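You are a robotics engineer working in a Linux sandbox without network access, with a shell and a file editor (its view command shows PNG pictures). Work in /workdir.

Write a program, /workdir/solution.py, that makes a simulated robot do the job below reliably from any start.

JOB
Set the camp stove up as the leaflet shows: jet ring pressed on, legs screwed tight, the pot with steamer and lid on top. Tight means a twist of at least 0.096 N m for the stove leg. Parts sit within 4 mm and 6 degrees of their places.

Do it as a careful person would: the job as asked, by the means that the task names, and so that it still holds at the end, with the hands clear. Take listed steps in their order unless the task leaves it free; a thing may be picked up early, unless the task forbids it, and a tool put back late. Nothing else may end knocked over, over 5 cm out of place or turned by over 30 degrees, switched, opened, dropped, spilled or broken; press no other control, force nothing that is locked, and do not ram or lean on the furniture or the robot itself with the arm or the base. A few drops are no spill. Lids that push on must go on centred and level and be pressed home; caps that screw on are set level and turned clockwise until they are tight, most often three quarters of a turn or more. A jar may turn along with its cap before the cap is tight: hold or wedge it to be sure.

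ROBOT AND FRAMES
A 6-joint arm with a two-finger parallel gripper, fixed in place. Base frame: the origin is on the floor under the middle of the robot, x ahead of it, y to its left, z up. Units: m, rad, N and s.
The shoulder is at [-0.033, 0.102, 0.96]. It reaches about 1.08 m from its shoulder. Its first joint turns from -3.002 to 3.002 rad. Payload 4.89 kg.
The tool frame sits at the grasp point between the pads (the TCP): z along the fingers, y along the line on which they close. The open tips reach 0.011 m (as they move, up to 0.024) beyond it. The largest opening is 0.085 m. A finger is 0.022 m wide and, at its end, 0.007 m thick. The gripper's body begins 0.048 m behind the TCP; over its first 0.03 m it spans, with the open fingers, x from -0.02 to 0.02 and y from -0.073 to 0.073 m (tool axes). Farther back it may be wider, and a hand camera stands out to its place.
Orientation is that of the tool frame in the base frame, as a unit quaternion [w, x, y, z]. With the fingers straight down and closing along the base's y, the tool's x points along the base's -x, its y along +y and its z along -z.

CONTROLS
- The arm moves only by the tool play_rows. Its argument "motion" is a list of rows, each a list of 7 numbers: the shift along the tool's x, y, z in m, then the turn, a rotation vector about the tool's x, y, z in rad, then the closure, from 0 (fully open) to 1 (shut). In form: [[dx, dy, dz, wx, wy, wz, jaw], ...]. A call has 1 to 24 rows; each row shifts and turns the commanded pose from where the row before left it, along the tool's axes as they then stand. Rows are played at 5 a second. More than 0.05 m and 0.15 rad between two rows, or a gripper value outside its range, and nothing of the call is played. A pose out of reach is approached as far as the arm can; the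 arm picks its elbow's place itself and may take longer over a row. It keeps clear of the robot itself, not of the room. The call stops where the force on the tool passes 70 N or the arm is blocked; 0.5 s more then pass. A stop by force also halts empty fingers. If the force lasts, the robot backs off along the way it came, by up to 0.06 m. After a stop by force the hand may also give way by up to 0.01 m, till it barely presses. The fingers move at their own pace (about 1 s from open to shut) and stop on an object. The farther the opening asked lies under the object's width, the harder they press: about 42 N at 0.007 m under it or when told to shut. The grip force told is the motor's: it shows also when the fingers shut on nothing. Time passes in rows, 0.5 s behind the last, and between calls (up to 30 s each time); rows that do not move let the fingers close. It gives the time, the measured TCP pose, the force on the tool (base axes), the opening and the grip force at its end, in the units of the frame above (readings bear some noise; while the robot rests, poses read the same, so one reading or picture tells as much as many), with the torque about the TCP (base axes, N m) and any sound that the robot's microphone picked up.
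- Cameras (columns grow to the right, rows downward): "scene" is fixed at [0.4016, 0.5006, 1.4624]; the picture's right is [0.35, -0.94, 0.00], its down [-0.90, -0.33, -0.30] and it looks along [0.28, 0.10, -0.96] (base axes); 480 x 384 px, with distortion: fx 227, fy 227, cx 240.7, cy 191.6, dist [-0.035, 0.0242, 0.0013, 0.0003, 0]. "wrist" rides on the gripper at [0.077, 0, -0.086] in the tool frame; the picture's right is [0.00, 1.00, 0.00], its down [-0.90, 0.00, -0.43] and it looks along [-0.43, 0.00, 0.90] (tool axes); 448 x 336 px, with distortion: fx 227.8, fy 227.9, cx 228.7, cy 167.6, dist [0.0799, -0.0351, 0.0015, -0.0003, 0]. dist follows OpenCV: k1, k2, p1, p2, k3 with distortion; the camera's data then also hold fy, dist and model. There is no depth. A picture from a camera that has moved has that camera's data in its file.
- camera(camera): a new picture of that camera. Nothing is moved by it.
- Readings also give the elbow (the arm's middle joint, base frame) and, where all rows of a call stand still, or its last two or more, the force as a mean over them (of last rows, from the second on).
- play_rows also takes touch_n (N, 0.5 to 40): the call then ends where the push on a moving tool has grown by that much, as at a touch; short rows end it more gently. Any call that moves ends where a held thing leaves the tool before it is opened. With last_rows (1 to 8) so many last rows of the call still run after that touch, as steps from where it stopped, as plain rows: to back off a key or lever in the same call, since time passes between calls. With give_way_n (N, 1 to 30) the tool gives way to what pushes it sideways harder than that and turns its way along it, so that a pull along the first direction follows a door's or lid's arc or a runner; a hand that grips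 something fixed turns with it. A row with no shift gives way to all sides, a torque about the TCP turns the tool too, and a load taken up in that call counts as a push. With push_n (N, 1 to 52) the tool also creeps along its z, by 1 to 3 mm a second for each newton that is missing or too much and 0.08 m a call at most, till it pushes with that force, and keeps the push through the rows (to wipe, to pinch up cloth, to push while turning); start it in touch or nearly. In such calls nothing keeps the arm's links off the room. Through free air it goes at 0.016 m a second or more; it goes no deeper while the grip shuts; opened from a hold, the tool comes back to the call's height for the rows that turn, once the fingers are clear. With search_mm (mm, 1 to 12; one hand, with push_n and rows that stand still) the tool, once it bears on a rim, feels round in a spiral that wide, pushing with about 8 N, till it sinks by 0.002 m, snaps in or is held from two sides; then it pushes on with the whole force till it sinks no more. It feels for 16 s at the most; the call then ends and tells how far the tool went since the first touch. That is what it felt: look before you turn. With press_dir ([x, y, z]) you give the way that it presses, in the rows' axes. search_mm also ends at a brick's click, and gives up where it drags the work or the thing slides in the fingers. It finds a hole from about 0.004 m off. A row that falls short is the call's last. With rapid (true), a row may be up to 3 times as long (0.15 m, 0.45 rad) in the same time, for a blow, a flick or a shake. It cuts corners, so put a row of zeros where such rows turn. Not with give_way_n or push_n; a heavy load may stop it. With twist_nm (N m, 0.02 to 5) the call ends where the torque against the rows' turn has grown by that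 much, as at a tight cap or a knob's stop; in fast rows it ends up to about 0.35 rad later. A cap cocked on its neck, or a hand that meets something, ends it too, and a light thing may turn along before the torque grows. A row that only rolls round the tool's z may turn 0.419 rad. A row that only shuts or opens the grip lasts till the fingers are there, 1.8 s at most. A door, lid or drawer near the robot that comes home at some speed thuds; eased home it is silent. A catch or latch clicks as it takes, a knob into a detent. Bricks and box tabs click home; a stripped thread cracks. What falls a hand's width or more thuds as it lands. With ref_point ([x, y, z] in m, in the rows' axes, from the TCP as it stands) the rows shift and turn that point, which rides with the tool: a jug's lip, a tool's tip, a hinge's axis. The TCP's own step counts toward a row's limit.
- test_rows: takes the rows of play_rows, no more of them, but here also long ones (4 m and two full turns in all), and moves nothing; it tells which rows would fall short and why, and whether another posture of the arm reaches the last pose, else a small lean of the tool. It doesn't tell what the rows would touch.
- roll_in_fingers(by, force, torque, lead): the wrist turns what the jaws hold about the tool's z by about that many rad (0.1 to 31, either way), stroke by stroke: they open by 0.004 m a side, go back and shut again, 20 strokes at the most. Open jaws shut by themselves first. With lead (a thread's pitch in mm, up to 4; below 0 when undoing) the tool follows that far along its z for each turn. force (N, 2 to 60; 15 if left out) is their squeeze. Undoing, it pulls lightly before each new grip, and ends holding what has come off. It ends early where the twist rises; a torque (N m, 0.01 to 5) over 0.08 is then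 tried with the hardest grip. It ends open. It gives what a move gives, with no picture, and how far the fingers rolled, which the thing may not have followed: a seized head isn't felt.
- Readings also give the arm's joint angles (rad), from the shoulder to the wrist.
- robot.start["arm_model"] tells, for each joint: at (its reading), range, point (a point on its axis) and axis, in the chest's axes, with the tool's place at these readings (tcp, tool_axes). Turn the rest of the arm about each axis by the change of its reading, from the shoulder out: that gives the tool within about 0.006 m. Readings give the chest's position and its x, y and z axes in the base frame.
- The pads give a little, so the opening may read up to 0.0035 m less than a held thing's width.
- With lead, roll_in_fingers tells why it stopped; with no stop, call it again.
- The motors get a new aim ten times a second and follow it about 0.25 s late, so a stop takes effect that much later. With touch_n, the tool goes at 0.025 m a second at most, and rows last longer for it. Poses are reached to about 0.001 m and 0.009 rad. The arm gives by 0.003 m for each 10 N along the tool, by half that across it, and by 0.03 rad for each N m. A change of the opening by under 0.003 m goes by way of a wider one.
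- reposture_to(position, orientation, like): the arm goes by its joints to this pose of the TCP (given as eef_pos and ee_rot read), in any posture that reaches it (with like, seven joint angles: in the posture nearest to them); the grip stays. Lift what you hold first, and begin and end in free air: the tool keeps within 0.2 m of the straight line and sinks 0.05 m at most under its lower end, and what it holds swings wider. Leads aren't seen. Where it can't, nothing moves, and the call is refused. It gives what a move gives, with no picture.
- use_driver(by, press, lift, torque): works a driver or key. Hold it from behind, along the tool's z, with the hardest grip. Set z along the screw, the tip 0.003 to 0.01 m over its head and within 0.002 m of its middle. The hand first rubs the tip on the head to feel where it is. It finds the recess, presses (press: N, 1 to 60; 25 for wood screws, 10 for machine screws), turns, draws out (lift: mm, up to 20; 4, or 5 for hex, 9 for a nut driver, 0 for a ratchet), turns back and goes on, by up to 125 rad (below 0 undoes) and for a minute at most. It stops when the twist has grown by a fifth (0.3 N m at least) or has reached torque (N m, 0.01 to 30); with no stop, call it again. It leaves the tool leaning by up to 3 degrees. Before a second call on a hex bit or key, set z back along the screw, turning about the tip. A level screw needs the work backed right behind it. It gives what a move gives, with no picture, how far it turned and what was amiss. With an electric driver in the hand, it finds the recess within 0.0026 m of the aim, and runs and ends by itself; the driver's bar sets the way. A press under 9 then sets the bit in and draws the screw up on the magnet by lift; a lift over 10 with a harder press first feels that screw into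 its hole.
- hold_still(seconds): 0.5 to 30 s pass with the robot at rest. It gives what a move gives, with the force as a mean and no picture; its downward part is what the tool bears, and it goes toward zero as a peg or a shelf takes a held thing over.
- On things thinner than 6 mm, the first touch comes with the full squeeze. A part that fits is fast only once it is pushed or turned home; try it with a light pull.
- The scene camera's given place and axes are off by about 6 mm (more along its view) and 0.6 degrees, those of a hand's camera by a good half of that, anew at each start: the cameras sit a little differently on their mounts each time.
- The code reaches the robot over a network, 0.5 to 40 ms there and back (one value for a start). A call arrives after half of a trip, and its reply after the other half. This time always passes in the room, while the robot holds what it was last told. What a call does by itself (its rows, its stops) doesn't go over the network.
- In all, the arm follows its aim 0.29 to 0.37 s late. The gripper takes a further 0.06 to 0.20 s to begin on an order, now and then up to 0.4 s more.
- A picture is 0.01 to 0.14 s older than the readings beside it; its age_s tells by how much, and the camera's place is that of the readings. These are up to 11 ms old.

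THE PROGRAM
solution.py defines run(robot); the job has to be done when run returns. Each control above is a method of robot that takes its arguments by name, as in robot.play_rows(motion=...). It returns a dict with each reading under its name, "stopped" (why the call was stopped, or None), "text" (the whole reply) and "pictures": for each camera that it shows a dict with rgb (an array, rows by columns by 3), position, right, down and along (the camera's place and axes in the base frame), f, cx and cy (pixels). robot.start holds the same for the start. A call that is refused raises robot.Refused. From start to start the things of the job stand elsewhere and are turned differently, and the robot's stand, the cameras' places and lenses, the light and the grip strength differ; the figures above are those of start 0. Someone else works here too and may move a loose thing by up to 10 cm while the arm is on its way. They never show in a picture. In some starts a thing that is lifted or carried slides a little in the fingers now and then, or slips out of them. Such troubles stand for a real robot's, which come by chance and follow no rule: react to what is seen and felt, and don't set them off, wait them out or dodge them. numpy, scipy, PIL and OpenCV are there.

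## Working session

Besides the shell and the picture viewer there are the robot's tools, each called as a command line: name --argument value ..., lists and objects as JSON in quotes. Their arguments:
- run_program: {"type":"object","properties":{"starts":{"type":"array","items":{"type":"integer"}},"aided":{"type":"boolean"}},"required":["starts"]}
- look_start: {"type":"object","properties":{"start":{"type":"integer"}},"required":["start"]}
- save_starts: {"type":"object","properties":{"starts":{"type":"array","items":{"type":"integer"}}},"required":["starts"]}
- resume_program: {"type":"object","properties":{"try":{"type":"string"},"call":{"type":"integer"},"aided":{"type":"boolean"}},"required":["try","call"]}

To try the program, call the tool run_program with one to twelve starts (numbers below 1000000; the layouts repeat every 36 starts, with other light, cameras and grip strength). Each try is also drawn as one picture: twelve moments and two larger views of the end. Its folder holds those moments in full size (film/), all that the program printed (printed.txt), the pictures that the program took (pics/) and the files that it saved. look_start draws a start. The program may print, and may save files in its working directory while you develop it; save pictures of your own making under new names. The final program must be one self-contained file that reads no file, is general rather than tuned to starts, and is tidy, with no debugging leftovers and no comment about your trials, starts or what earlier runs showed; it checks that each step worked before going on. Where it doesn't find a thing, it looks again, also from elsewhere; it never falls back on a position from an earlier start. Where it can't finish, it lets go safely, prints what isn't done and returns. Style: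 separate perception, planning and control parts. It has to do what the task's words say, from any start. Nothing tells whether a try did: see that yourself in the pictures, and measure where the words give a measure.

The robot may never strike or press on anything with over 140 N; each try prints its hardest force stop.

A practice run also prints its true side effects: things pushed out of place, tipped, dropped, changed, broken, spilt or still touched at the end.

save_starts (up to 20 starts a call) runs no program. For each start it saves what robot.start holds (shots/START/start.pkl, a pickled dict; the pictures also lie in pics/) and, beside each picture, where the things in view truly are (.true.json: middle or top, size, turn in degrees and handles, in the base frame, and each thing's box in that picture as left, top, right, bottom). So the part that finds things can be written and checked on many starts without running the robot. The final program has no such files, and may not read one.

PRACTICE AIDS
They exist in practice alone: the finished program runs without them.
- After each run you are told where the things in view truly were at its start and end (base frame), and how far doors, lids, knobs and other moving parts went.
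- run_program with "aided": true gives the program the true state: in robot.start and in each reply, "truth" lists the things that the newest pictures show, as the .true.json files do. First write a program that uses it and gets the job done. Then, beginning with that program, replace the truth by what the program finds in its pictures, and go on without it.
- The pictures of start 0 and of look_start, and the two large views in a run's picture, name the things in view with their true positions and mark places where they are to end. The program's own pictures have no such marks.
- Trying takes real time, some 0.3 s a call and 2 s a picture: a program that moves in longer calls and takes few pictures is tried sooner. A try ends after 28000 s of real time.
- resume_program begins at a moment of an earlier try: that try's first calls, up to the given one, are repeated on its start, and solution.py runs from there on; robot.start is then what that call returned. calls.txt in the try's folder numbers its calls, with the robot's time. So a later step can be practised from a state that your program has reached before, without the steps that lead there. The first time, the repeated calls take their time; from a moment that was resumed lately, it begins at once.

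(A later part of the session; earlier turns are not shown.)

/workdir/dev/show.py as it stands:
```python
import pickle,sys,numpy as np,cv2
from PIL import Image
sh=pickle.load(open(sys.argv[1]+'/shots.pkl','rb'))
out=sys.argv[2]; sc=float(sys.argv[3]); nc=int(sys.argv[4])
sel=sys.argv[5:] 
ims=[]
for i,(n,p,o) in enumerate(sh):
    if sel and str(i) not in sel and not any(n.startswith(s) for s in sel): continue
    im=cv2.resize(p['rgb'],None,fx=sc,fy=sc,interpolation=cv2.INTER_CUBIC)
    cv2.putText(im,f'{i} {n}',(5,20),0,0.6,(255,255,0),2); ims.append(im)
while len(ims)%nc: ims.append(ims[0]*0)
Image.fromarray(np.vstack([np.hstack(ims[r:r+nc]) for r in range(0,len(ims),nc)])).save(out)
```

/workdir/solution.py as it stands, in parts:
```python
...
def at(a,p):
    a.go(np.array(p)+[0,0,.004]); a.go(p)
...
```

View /workdir/v/a.png

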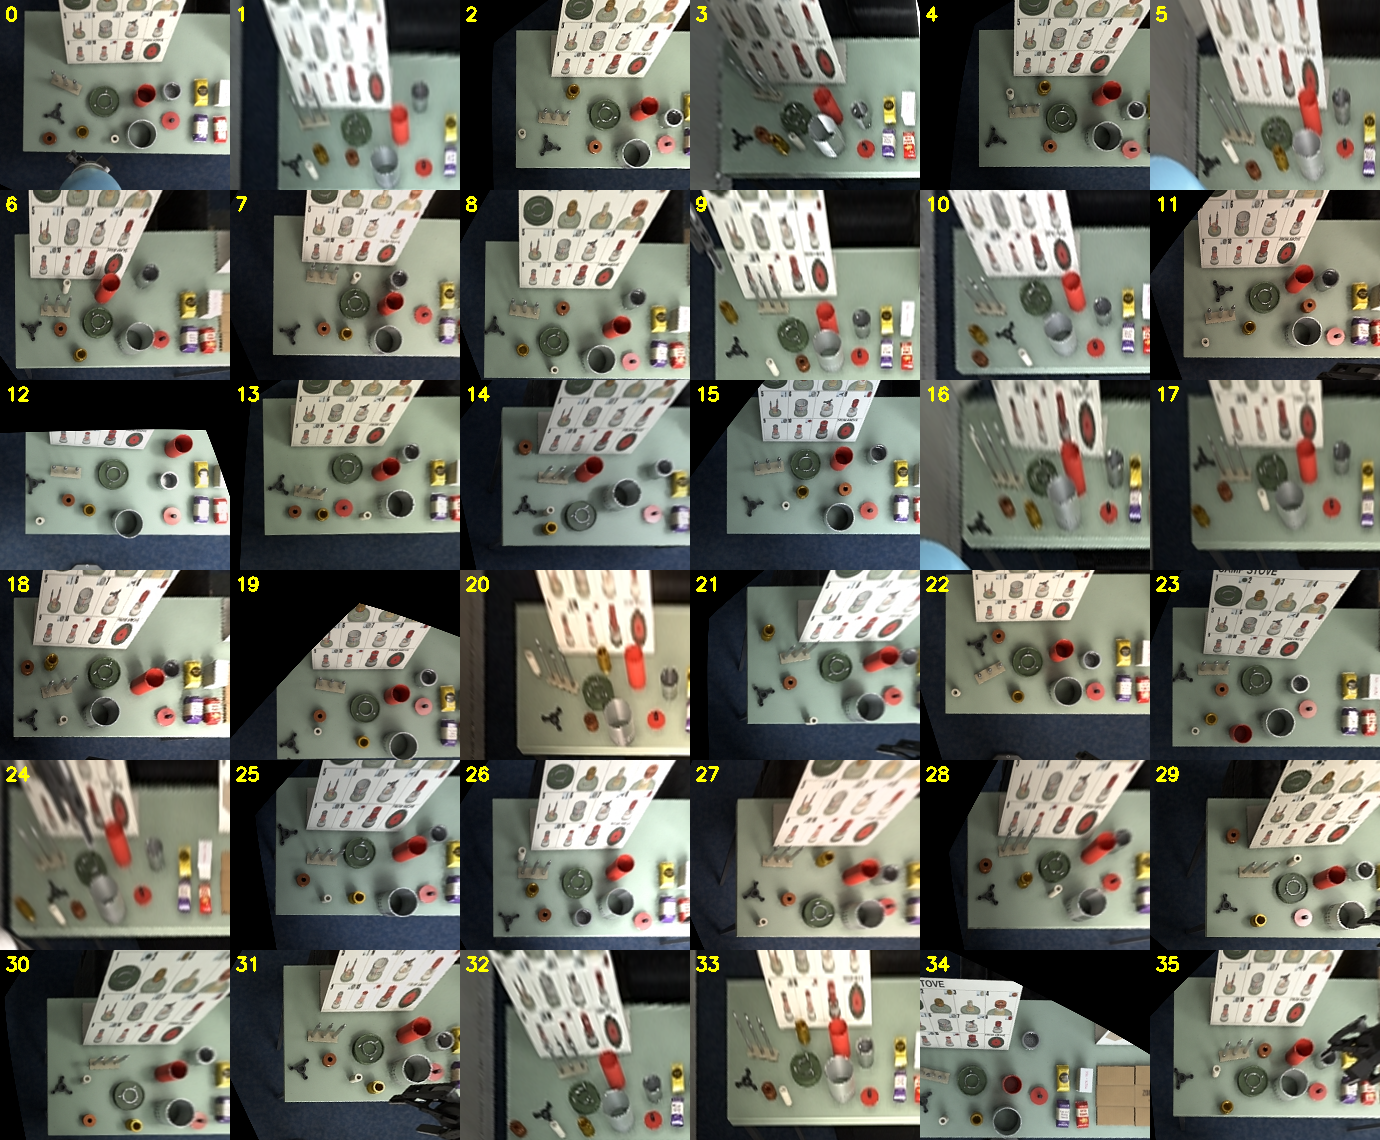

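```bash
cd /workdir; for r in 009 010 011 012; do echo == $r; head -c 2600 runs/${r}_start9/printed.txt; done; ls runs/013_start9 runs/013_start9/pics | head -30; head -20 runs/013_start9/calls.txt | cut -c1-200
```

```text
== 009
search 112.2 [441.4 513.2 831.1] F [0.8, -0.9, 0.5] [0.03, 0.01, 0.01] w 0.0162 39.8 {'mean force': [0.43, -3.0, 5.18], 'the tool went since the first touch': [-0.0002, -0.0007, -0.0053], 'stopped in row 3': 'it sank and bears again, or is held from two sides; the commanded pose is now the measured one'}
       stove leg [0.478, 0.686, 0.789] -47.0 0 [0.745, 0.833]
       stove leg [0.441, 0.513, 0.8] -47.0 0 [0.756, 0.844]
       stove leg [0.544, 0.616, 0.789] -47.0 0 [0.745, 0.833]
       stove foot [0.477, 0.486, 0.751] 54.0 0 [0.74, 0.763]
clock: 112.2
eef_pos: [0.4414, 0.5132, 0.8311]
ee_rot: [-0.001, -0.387, 0.922, -0.002]
wrist_force: [0.8, -0.9, 0.5]
mean force: [0.43, -3.0, 5.18]
wrist_torque: [0.03, 0.01, 0.01]
width: 0.0162
gripper_force: 39.8
joint angles: [0.721, 0.552, 0.0, 1.705, 2.253, 1.573, -0.075]
elbow: [0.2249, 0.1523, 1.3219]
joints allow a turn about the tool's z of: [3.142, -2.967]
the tool went since the first touch: [-0.0002, -0.0007, -0.0053]
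chest position: [-0.0001, -0.0001, 0.96]
chest axes: [[1.0, 0.0, 0.0], [0.0, 1.0, 0.0], [0.0, 0.0, 1.0]]
stopped in row 3: it sank and bears again, or is held from two sides; the commanded pose is now the measured one
roll 129.5 [440.7 512.8 831.1] F [-0.4, 0.2, -1.1] [0.0, 0.05, 0.01] w 0.0249 0.1 {'mean force': [-0.01, 0.06, 0.02], 'fingers rolled': 3.142, 'strokes': 3}
       stove leg [0.478, 0.686, 0.789] -47.0 0 [0.745, 0.833]
       stove leg [0.441, 0.513, 0.8] 133.0 0 [0.756, 0.844]
       stove leg [0.544, 0.616, 0.789] -47.0 0 [0.745, 0.833]
       stove foot [0.477, 0.486, 0.751] 54.0 0 [0.74, 0.763]
roll 147.3 [441.  513.3 830.8] F [-0.1, 0.4, -0.1] [0.03, -0.02, -0.02] w 0.0249 0.1 {'mean force': [-0.07, -0.08, -0.05], 'fingers rolled': 3.142, 'strokes': 3}
       stove leg [0.478, 0.686, 0.789] -47.0 0 [0.745, 0.833]
       stove leg [0.441, 0.513, 0.799] -47.0 0 [0.755, 0.843]
       stove leg [0.544, 0.616, 0.789] -47.0 0 [0.745, 0.833]
       stove foot [0.477, 0.486, 0.751] 54.0 0 [0.74, 0.763]
roll 164.9 [440.4 512.7 830.7] F [0.0, 0.0, 0.4] [0.01, -0.03, -0.01] w 0.0249 0.0 {'mean force': [-0.21, 0.03, -0.2], 'fingers rolled': 3.142, 'strokes': 3}
       stove leg [0.478, 0.686, 0.789] -47.0 0 [0.745, 0.833]
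       stove leg [0.441, 0.513, 0.799] 133.0 0 [0.755, 0.843]
       stove leg [0.544, 0.616, 0.789] -47.0 0 [0.745, 0.833]
       stove foot [0.477, 0.486, 0.751] 54.0 0 [0.74, 0.763]
roll 182.5 [441.  513.3 830.4] F [0.7, 0.9, -0.3] [0.0, 0.03, -0.02] w 0.0249 0.1 {'mean force': [-0.19, 0.1, 0.08], 'fingers rolled': 3.142, 'strokes': 3}
       stove leg [0.478, == 010
roll 237.3 [440.8 513.5 829.9] F [0.4, -0.1, 0.2] [0.0, 0.0, 0.0] w 0.0248 0.0 {'mean force': [0.03, 0.14, 0.02], 'fingers rolled': 4.503, 'strokes': 3}
       stove leg [0.441, 0.513, 0.796] 50.0 0 [0.752, 0.84]
       stove leg [0.544, 0.616, 0.789] -47.0 0 [0.745, 0.833]
       stove foot [0.477, 0.486, 0.751] 54.0 0 [0.74, 0.763]
roll 260.7 [441.1 513.3 829.9] F [0.1, 0.2, 0.2] [0.01, -0.02, 0.02] w 0.0248 0.1 {'mean force': [-0.01, 0.25, 0.07], 'fingers rolled': 1.431, 'strokes': 3}
       stove leg [0.441, 0.513, 0.796] -38.0 0 [0.752, 0.84]
       stove leg [0.544, 0.616, 0.789] -47.0 0 [0.745, 0.833]
       stove foot [0.477, 0.486, 0.751] 54.0 0 [0.74, 0.763]
clock: 260.7
eef_pos: [0.4411, 0.5133, 0.8299]
ee_rot: [-0.004, -0.448, 0.894, -0.011]
wrist_force: [0.1, 0.2, 0.2]
mean force: [-0.01, 0.25, 0.07]
wrist_torque: [0.01, -0.02, 0.02]
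width: 0.0248
gripper_force: 0.1
joint angles: [0.728, 0.559, 0.0, 1.695, 2.239, 1.59, -0.201]
elbow: [0.2226, 0.1538, 1.3198]
chest position: [-0.0001, -0.0001, 0.96]
chest axes: [[1.0, 0.0, 0.0], [0.0, 1.0, 0.0], [0.0, 0.0, 1.0]]
fingers rolled: 1.431
strokes: 3
stopped: the twist at the wrist rose to the torque asked for
== 011
[ 3. -1. -2.]
[17. 24.  5.]
0 [37. 65. 11.] -0.202 [-0.03, 0.19, 0.11] [-38.0] 54.0 [0.477, 0.486, 0.751] None
1 [74. 76. 20.] -0.202 [0.28, -0.13, 0.05] [-38.0] 54.0 [0.477, 0.486, 0.751] None
2 [141. 164.  55.] -0.194 [0.28, -0.08, 0.2] [-39.0] 53.0 [0.477, 0.486, 0.751] None
3 [31. 39. 71.] -0.187 [0.15, 0.23, 0.09] [-39.0] 53.0 [0.477, 0.486, 0.751] None
4 [34. 69. 58.] -0.187 [0.52, -0.08, 0.32] [-39.0] 53.0 [0.477, 0.486, 0.751] None
5 [148. 171.  57.] -0.178 [0.1, -0.09, 0.08] [-39.0] 53.0 [0.477, 0.486, 0.751] None
6 [124. 142.  32.] -0.178 [0.08, -0.12, -0.04] [-39.0] 53.0 [0.477, 0.486, 0.751] None
7 [19. 37. 77.] -0.171 [0.41, -0.25, 0.2] [-39.0] 53.0 [0.477, 0.486, 0.751] None
8 [155. 175.  58.] -0.145 [0.39, -0.07, -0.03] [-41.0] 53.0 [0.477, 0.486, 0.751] None
9 [26. 31. 86.] -0.112 [0.46, 0.19, -0.18] [-42.0] 53.0 [0.477, 0.486, 0.751] None
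10 [143. 167.  88.] -0.087 [0.47, 0.15, -0.33] [-43.0] 53.0 [0.477, 0.486, 0.751] None
11 [32. 43. 79.] -0.056 [0.7, -0.32, 0.09] [-45.0] 53.0 [0.477, 0.486, 0.751] None
12 [148. 212. 122.] -0.026 [-1.52, 2.41, -0.05] [-46.0] 53.0 [0.477, 0.486, 0.751] None
13 [142. 159.  11.] 0.007 [-0.32, 0.51, 0.04] [-48.0] 53.0 [0.477, 0.486, 0.751] None
14 [55. 70. 99.] 0.035 [0.41, -0.1, 0.03] [-48.0] 53.0 [0.477, 0.486, 0.751] None
15 [132. 152. 107.] 0.061 [0.79, 0.11, 0.07] [-49.0] 53.0 [0.477, 0.486, 0.751] None
== 012
0 [0.03, 0.03, 0.22] [0.16, 0.15, 0.13, 0.09] -0.559 [1.6, -2.1, -0.24] [-41.0] 53.0 [0.477, 0.486, 0.751] None
1 [0.01, 0.05, 0.16] [0.15, 0.14, 0.1, 0.11] -0.506 [1.96, -1.94, -0.21] [-44.0] 53.0 [0.477, 0.486, 0.751] None
2 [0.05, 0.02, 0.17] [0.15, 0.18, 0.12, 0.11] -0.461 [0.29, -4.1, 0.69] [-46.0] 53.0 [0.477, 0.486, 0.751] None
3 [-0.02, 0.01, 0.22] [0.26, 0.22, 0.15, 0.17] -0.407 [1.99, -2.32, 0.28] [-49.0] 53.0 [0.477, 0.486, 0.751] None
4 [0.01, 0.0, 0.21] [0.21, 0.17, 0.14, 0.13] -0.363 [0.9, 0.08, -0.17] [-49.0] 53.0 [0.477, 0.486, 0.751] None
5 [-0.01, 0.01, 0.18] [0.11, 0.11, 0.1, 0.07] -0.311 [0.01, -0.06, -0.03] [-49.0] 53.0 [0.477, 0.486, 0.751] None
6 [0.06, 0.04, 0.17] [0.03, 0.0, -0.01, -0.01] -0.258 [-0.1, 0.01, 2.53] [-49.0] 53.0 [0.477, 0.486, 0.751] None
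7 [0.03, 0.01, 0.2] [0.15, 0.15, 0.16, 0.15] -0.209 [0.08, -0.47, -0.07] [-49.0] 53.0 [0.477, 0.486, 0.751] None
8 [0.03, 0.01, 0.17] [0.19, 0.24, 0.22, 0.22] -0.166 [0.75, 0.44, 2.53] [-49.0] 53.0 [0.477, 0.486, 0.751] None
9 [0.0, 0.0, 0.29] [0.26, 0.2, 0.2, 0.12] -0.113 [0.45, 0.19, 2.69] [-49.0] 53.0 [0.477, 0.486, 0.751] None
10 [-0.02, 0.04, 0.25] [0.21, 0.26, 0.2, 0.21] -0.066 [0.17, -0.38, 2.6] [-49.0] 53.0 [0.477, 0.486, 0.751] None
11 [0.01, -0.01, 0.24] [0.19, 0.2, 0.2, 0.19] -0.014 [0.31, -0.01, 2.52] [-49.0] 53.0 [0.477, 0.486, 0.751] None
12 [-0.01, -0.02, 0.22] [0.14, 0.19, 0.14, 0.09] 0.038 [0.35, 0.1, 2.52] [-49.0] 53.0 [0.477, 0.486, 0.751] None
13 [-0.03, 0.03, 0.16] [0.17, 0.12, 0.1, 0.13] 0.086 [-1.82, -2.26, 0.85] [-49.0] 53.0 [0.477, 0.486, 0.751] None
14 [0.01, -0.01, 0.16] [0.1, 0.11, 0.09, 0.02] 0.138 [0.32, -0.21, 2.68] [-49.0] 53.0 [0.477, 0.486, 0.751] None
15 [0.01, 0.01, 0.21] [0.17, 0.11, 0.14, 0.14] 0.183 [2.07, 1.99, 2.03] [-49.0] 53.0 [0.477, 0.486, 0.751] None
16 [0.04, 0.04, 0.2] [0.2, 0.24, 0.19, 0.16] 0.234 [-0.5, -0.28, 0.12] [-49.0] 53.0 [0.477, 0.486, 0.751] None
17 [0.01, 0.02, 0.29] [0.29, 0.22, 0.22, 0.21] 0.281 [-2.23, 2.16, -0.11] [-49.0] 53.0 [0.477, 0.486, 0.751] None
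18 [0.0, -0.01, 0.29] [0.25, 0.26, 0.21, 0.17] 0.332 [0.17, 0.35, 0.12] [-49.0] 53.0 [0.477, 0.486, 0.751] None
19 [0.0, -0.01, 0.23] [0.15, 0.15, 0.17, 0.11] 0.384 [-0.04, -0.06, -0.06] [-49.0] 53.0 [0.477, 0.486, 0.751] None
20 [0.01, 0.02, 0.2] [0.22, 0.19, 0.17, 0.16] 0.433 [-1.82, 2.7, -0.03] [-49.0] 53.0 [0.477, 0.486, 0.751] None
21 [0.0, 0.0, 0.17] [0.12, 0.12, 0.07, 0.07] 0.487 [0.03, 0.04, -0.04] [-49.0] 53.0 [0.477, 0.486, 0.751] None
22 [-0.01, -0.05, 0.18] [0.1, 0.1, 0.1, 0.06] 0.538 [-0.21, 0.06, 0.02] [-49.0] 53.0 [0.477, 0.486, 0.751] None
23 [0.01, -0.runs/013_start9:
calls.txt
film
film.png
pics
printed.txt
shots.pkl
solution.py

runs/013_start9/pics:
000_scene.json
000_scene.png
000_wrist.json
000_wrist.png
004_wrist.json
004_wrist.png
008_wrist.json
008_wrist.png
015_wrist.json
015_wrist.png
021_wrist.json
021_wrist.png
024_wrist.json
024_wrist.png
027_wrist.json
027_wrist.png
032_wrist.json
032_wrist.png
035_wrist.json
035_wrist.png
1 0.8 s play_rows
2 1.9 s play_rows
3 3.8 s play_rows
4 3.9 s camera
5 5.1 s play_rows
6 6.0 s play_rows
7 6.0 s camera
8 8.7 s play_rows
9 10.7 s play_rows
10 12.0 s play_rows
11 13.4 s play_rows
12 14.6 s hold_still
13 14.6 s camera
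14 15.4 s play_rows
15 18.4 s play_rows
16 20.7 s play_rows
17 21.5 s play_rows
18 21.6 s camera
19 23.6 s play_rows
20 23.6 s camera
```

```bash
cd /workdir; grep -B1 -n "roll_in" runs/013_start9/calls.txt; grep -A0 "^roll" runs/013_start9/printed.txt | cut -c1-330; python3 - <<'E'
import pickle
sh=pickle.load(open('runs/013_start9/shots.pkl','rb'))
for n,p,o in sh:
    if n in('roll','set stove leg'): print(n,o['joint angles'],o.get("joints allow a turn about the tool's z of"))
E
python3 dev/show.py runs/013_start9 v/a.png 1 4 1 2 3 5 7 9 12 14 16 18 21 22 23 24 26 42
```

```text
94-94 105.1 s camera
95:95 168.2 s roll_in_fingers
--
131-131 202.2 s camera
132:132 204.3 s roll_in_fingers
--
168-168 236.7 s camera
169:169 237.7 s roll_in_fingers
roll 168.2 [441.5 511.8 836.4] F [-0.7, -0.4, 0.4] [0.0, 0.0, -0.04] w 0.0249 0.1 {'mean force': [-0.01, 0.23, -0.01], 'fingers rolled': 18.5, 'strokes': 7}
--
roll 204.3 [475.4 569.1 829.1] F [0.3, -1.2, -0.7] [0.05, 0.03, -0.01] w 0.0001 32.2 {'mean force': [-0.05, -0.05, 0.07], 'fingers rolled': 0.0, 'strokes': 0}
--
roll 237.7 [489.7 604.3 831.4] F [-0.5, 0.4, -0.3] [-0.03, -0.02, -0.02] w 0.0002 32.4 {'fingers rolled': 0.0, 'strokes': 0}
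set stove leg [0.719, 0.539, 0.0, 1.703, 2.243, 1.573, -0.079] [3.142, -2.967]
roll [0.717, 0.536, 0.0, 1.721, 2.271, 1.566, 2.707] None
set stove leg [0.74, 0.672, 0.0, 1.501, 2.187, 1.545, 3.063] [0.0, -6.109]
roll [0.74, 0.672, 0.0, 1.503, 2.187, 1.545, 3.061] None
set stove leg [0.737, 0.742, 0.0, 1.367, 2.112, 1.466, 3.065] [0.0, -6.109]
roll [0.737, 0.742, 0.0, 1.367, 2.112, 1.466, 3.065] None
```

View /workdir/v/a.png

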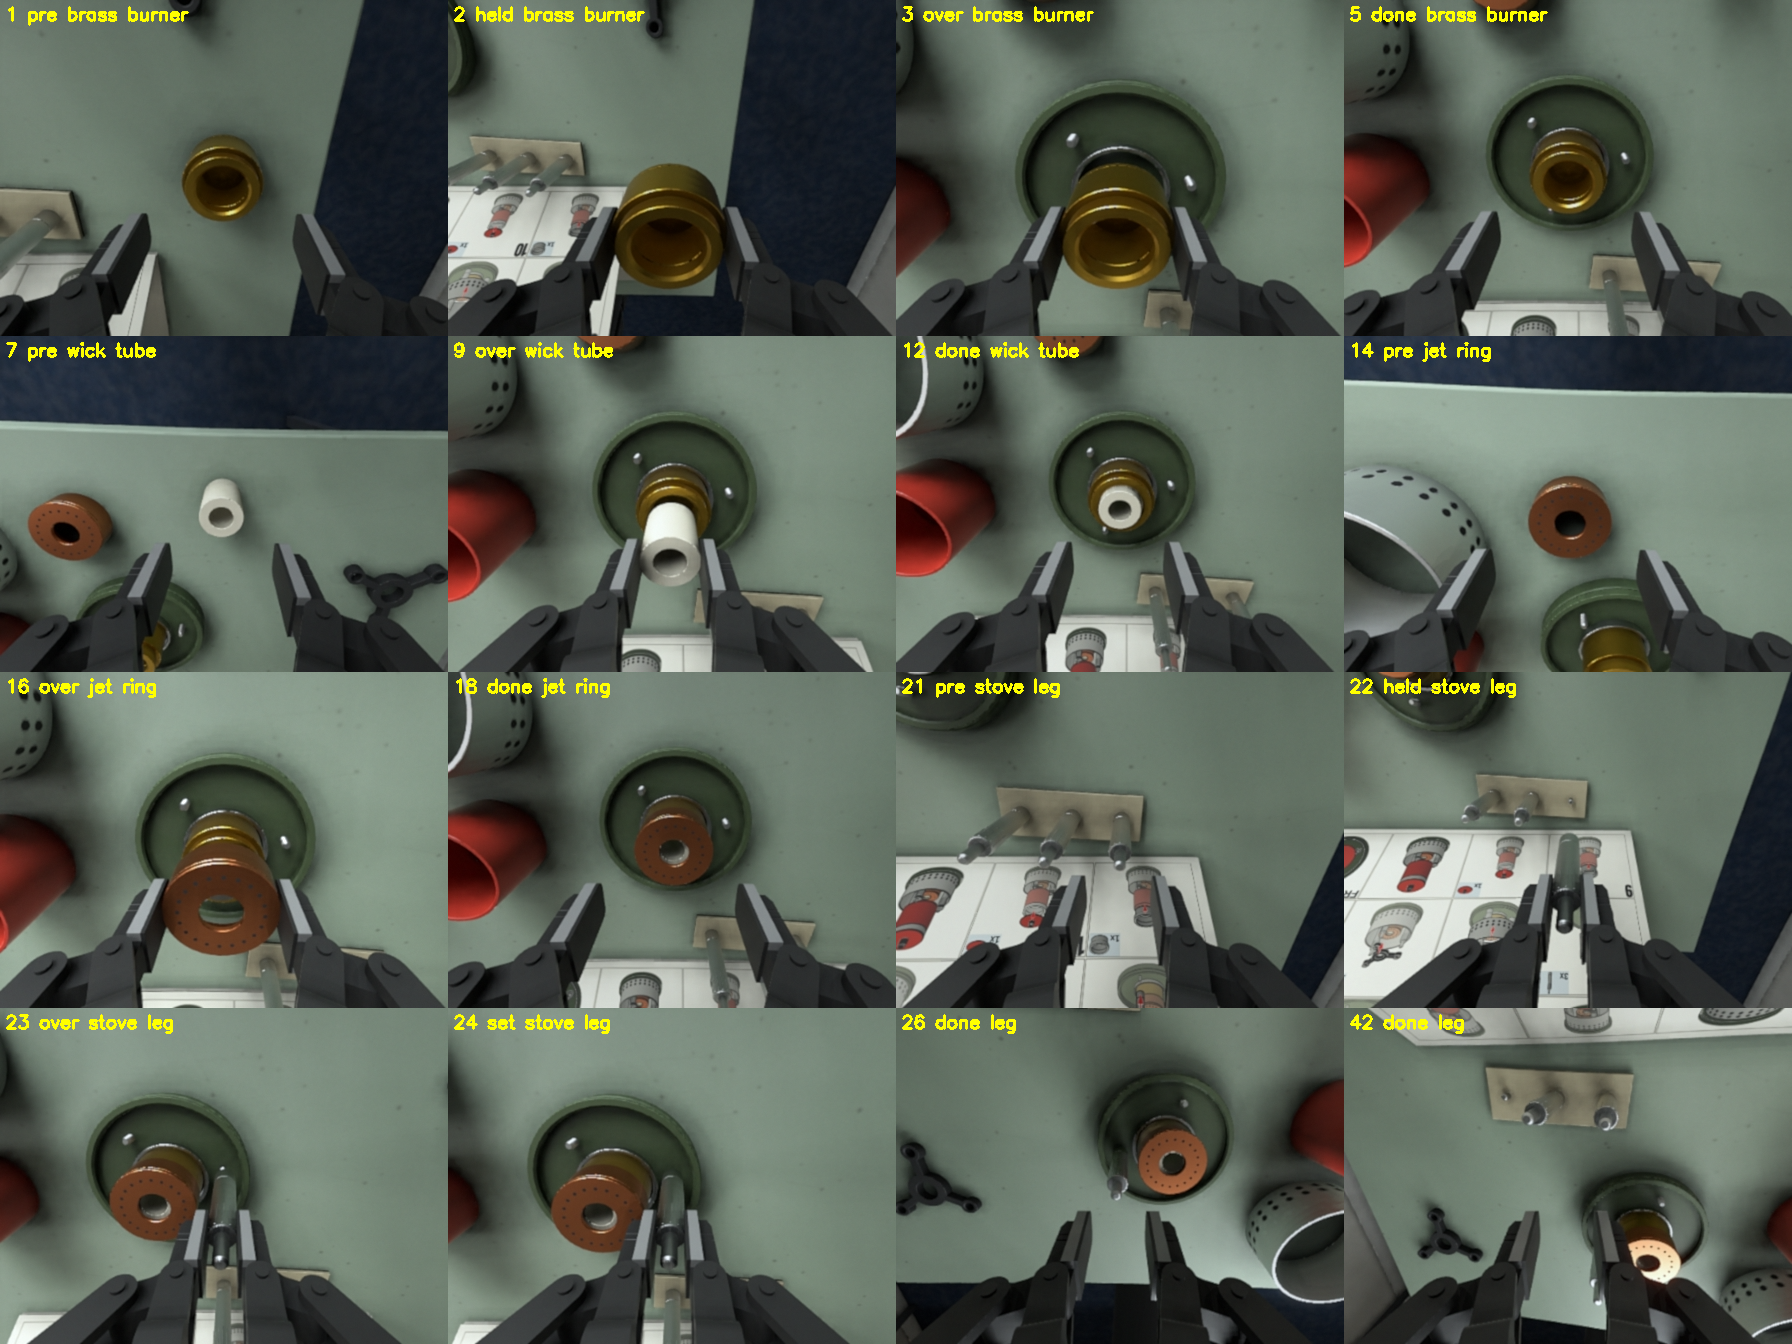

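```bash
mkdir -p /workdir/src; cd /workdir
cat > src/a_common.py <<'E'
"""Assemble the camp stove: burner, wick, jet ring, legs, shield, trivet, pot, steamer and lid.

The file has five parts: geometry and part data, perception, planning, control, and the job itself.
Lengths are in m, angles in rad, and places in the robot's base frame unless said otherwise.
"""
from dataclasses import dataclass, field, replace

import cv2
import numpy as np
from scipy.optimize import least_squares
from scipy.spatial.transform import Rotation

# ======================================================================================
# Geometry and part data
# ======================================================================================

MM = 0.001
UP = np.array([0.0, 0.0, 1.0])
FINGERS_DOWN = np.diag([-1.0, 1.0, -1.0])
FULL_OPENING = 0.0853
THIRDS = np.arange(3) * 2 * np.pi / 3


def rotation(vector):
    return Rotation.from_rotvec(vector).as_matrix()


def heading(angle):
    """Level unit vector(s) at this angle from the base's x."""
    return np.stack([np.cos(angle), np.sin(angle), np.zeros_like(angle, dtype=float)], -1)


def wrap(angle, period=2 * np.pi):
    return (angle + period / 2) % period - period / 2


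def level_distance(a, b):
    return float(np.hypot(a[0] - b[0], a[1] - b[1]))


def finger_reach(opening):
    """How far the finger tips stand beyond the TCP; they ride on a parallelogram."""
    return np.sqrt(0.05715 ** 2 - (opening / 2 - 0.0049) ** 2) - 0.03254


@dataclass(frozen=True)
class Pose:
    """A tool pose. The camera trails the heading `yaw`; `lean` swings the finger tips towards it.

    The yaw is not wrapped, so that it also tells how far the last joint is wound up.
    """
    p: np.ndarray
    yaw: float
    lean: float = 0.0

    @property
    def R(self):
        return rotation(self.yaw * UP) @ rotation([0, -self.lean, 0]) @ FINGERS_DOWN

    def shifted(self, by):
        return replace(self, p=self.p + by)

    def at_height(self, z):
        return self.shifted((z - self.p[2]) * UP)

    def towards(self, other, share):
        return Pose(self.p + share * (other.p - self.p), self.yaw + share * (other.yaw - self.yaw),
                    self.lean + share * (other.lean - self.lean))

E
cat > src/d_control.py <<'E'
# ======================================================================================
# Control
# ======================================================================================

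class Arm:
    """Drives the tool to absolute poses, keeping track of the pose that the robot's rows build on."""

    ROW_SHIFT, ROW_TURN, ROW_ROLL, ROWS_PER_CALL = 0.048, 0.145, 0.41, 24

    def __init__(self, robot):
        self.robot = robot
        self.jaw = 0.0
        self._read(robot.start)
        self._adopt_measured_pose()

    def _read(self, reply):
        self.reply = reply
        w, x, y, z = reply["ee_rot"]
        self.R = Rotation.from_quat([x, y, z, w]).as_matrix()
        joints = reply["joint angles"]
        wound = joints[0] - joints[-1]
        yaw = wound + wrap(np.arctan2(-self.R[0, 1], self.R[1, 1]) - wound)
        lean = np.arctan2(self.R[:, 2] @ heading(yaw), -self.R[2, 2])
        self.pose = Pose(np.array(reply["eef_pos"], float), yaw, lean)
        self.opening = reply["width"]

    def _adopt_measured_pose(self):
        self.aim, self.aim_R = self.pose, self.R

    def _rows(self, goal, step):
        """The rows from the present aim to the goal, each with the pose that it ends at."""
        start = self.aim
        shift = np.linalg.norm(goal.p - start.p)
        turn = np.hypot(goal.yaw - start.yaw, goal.lean - start.lean)
        slack = np.linalg.norm(Rotation.from_matrix(self.aim_R.T @ start.R).as_rotvec())
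        only_rolls = max(shift, slack, abs(start.lean), abs(goal.lean)) < 1e-9
        count = max(1, int(np.ceil(max(shift / step, (turn + slack) / (self.ROW_ROLL if only_rolls else self.ROW_TURN)))))
        rows, p, R = [], start.p, self.aim_R
        for i in range(1, count + 1):
            pose = start.towards(goal, i / count)
            row = [*(R.T @ (pose.p - p)), *Rotation.from_matrix(R.T @ pose.R).as_rotvec(), self.jaw]
            rows.append(([round(float(v), 8) for v in row], pose))
            p, R = pose.p, pose.R
        self.aim, self.aim_R = goal, goal.R
        return rows

    def move(self, *goals, step=ROW_SHIFT, **options):
        """Go through the goals. Returns why the robot stopped short, or None."""
        rows = [row for goal in goals for row in self._rows(goal, step)]
        for first in range(0, len(rows), self.ROWS_PER_CALL):
            motion = [row for row, _ in rows[first:first + self.ROWS_PER_CALL]]
            self._read(self.robot.play_rows(motion=motion, **options))
            if self.reply["stopped"]:
                self._adopt_measured_pose()
                return self.reply["stopped"]
        return None

    def picture(self):
        return self.robot.camera(camera="wrist")["pictures"]["wrist"]

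E
cat > dev/t_survey.py <<'E'
import pickle
def run(robot):
    arm=Arm(robot); shots=[]; T={}
    def snap(n):
        o=robot.camera(camera='wrist')
        for t in o['truth']: T[t['name']]=t
        shots.append((n,o['pictures']['wrist'],{**{k:v for k,v in arm.reply.items() if k not in('pictures','truth')},'truth':o['truth']}))
    base=np.array([.06,0,0])
    def polar(az,r,z,lean=0,dy=0): return Pose(base+r*heading(az)+z*UP,az+dy,lean)
    az=np.radians([18,45,72])
    if np.arctan2(arm.pose.p[1],arm.pose.p[0]-.06)>.8: az=az[::-1]
    for a in az: print(arm.move(polar(a,.62,1.09,-.25))); snap('near')
    for a in az[::-1]: print(arm.move(polar(a,.78,1.09,0.05))); snap('far')
    f=np.array(T['stove foot']['centre']); a=np.arctan2(f[1],f[0]-.06)
    def view(yaw,lean,d=.21):
        P=Pose(np.zeros(3),yaw,lean); ray=P.R@np.array([-.28,0,.96])
        p=f-ray*d-P.R@np.array([.077,0,-.086]); r=np.hypot(p[0]-.06,p[1])
        if r>.87: p-=(r-.87)*heading(a)
        return Pose(p,yaw,lean)
    for dy,l in [(-1.4,0),(0,.25),(0,-.2),(1.4,0)]:
        P=view(a+dy,l)
        if l<0 and np.hypot(f[0]-.06,f[1])>.8: P=P.shifted(-(np.hypot(f[0]-.06,f[1])-.8)*heading(a))
        print(np.round(P.p,3),arm.move(P)); snap('cal')
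    pickle.dump(shots,open('shots.pkl','wb'))
E
cat src/a_common.py src/d_control.py dev/t_survey.py > solution.py
```

```text
(no output)
```

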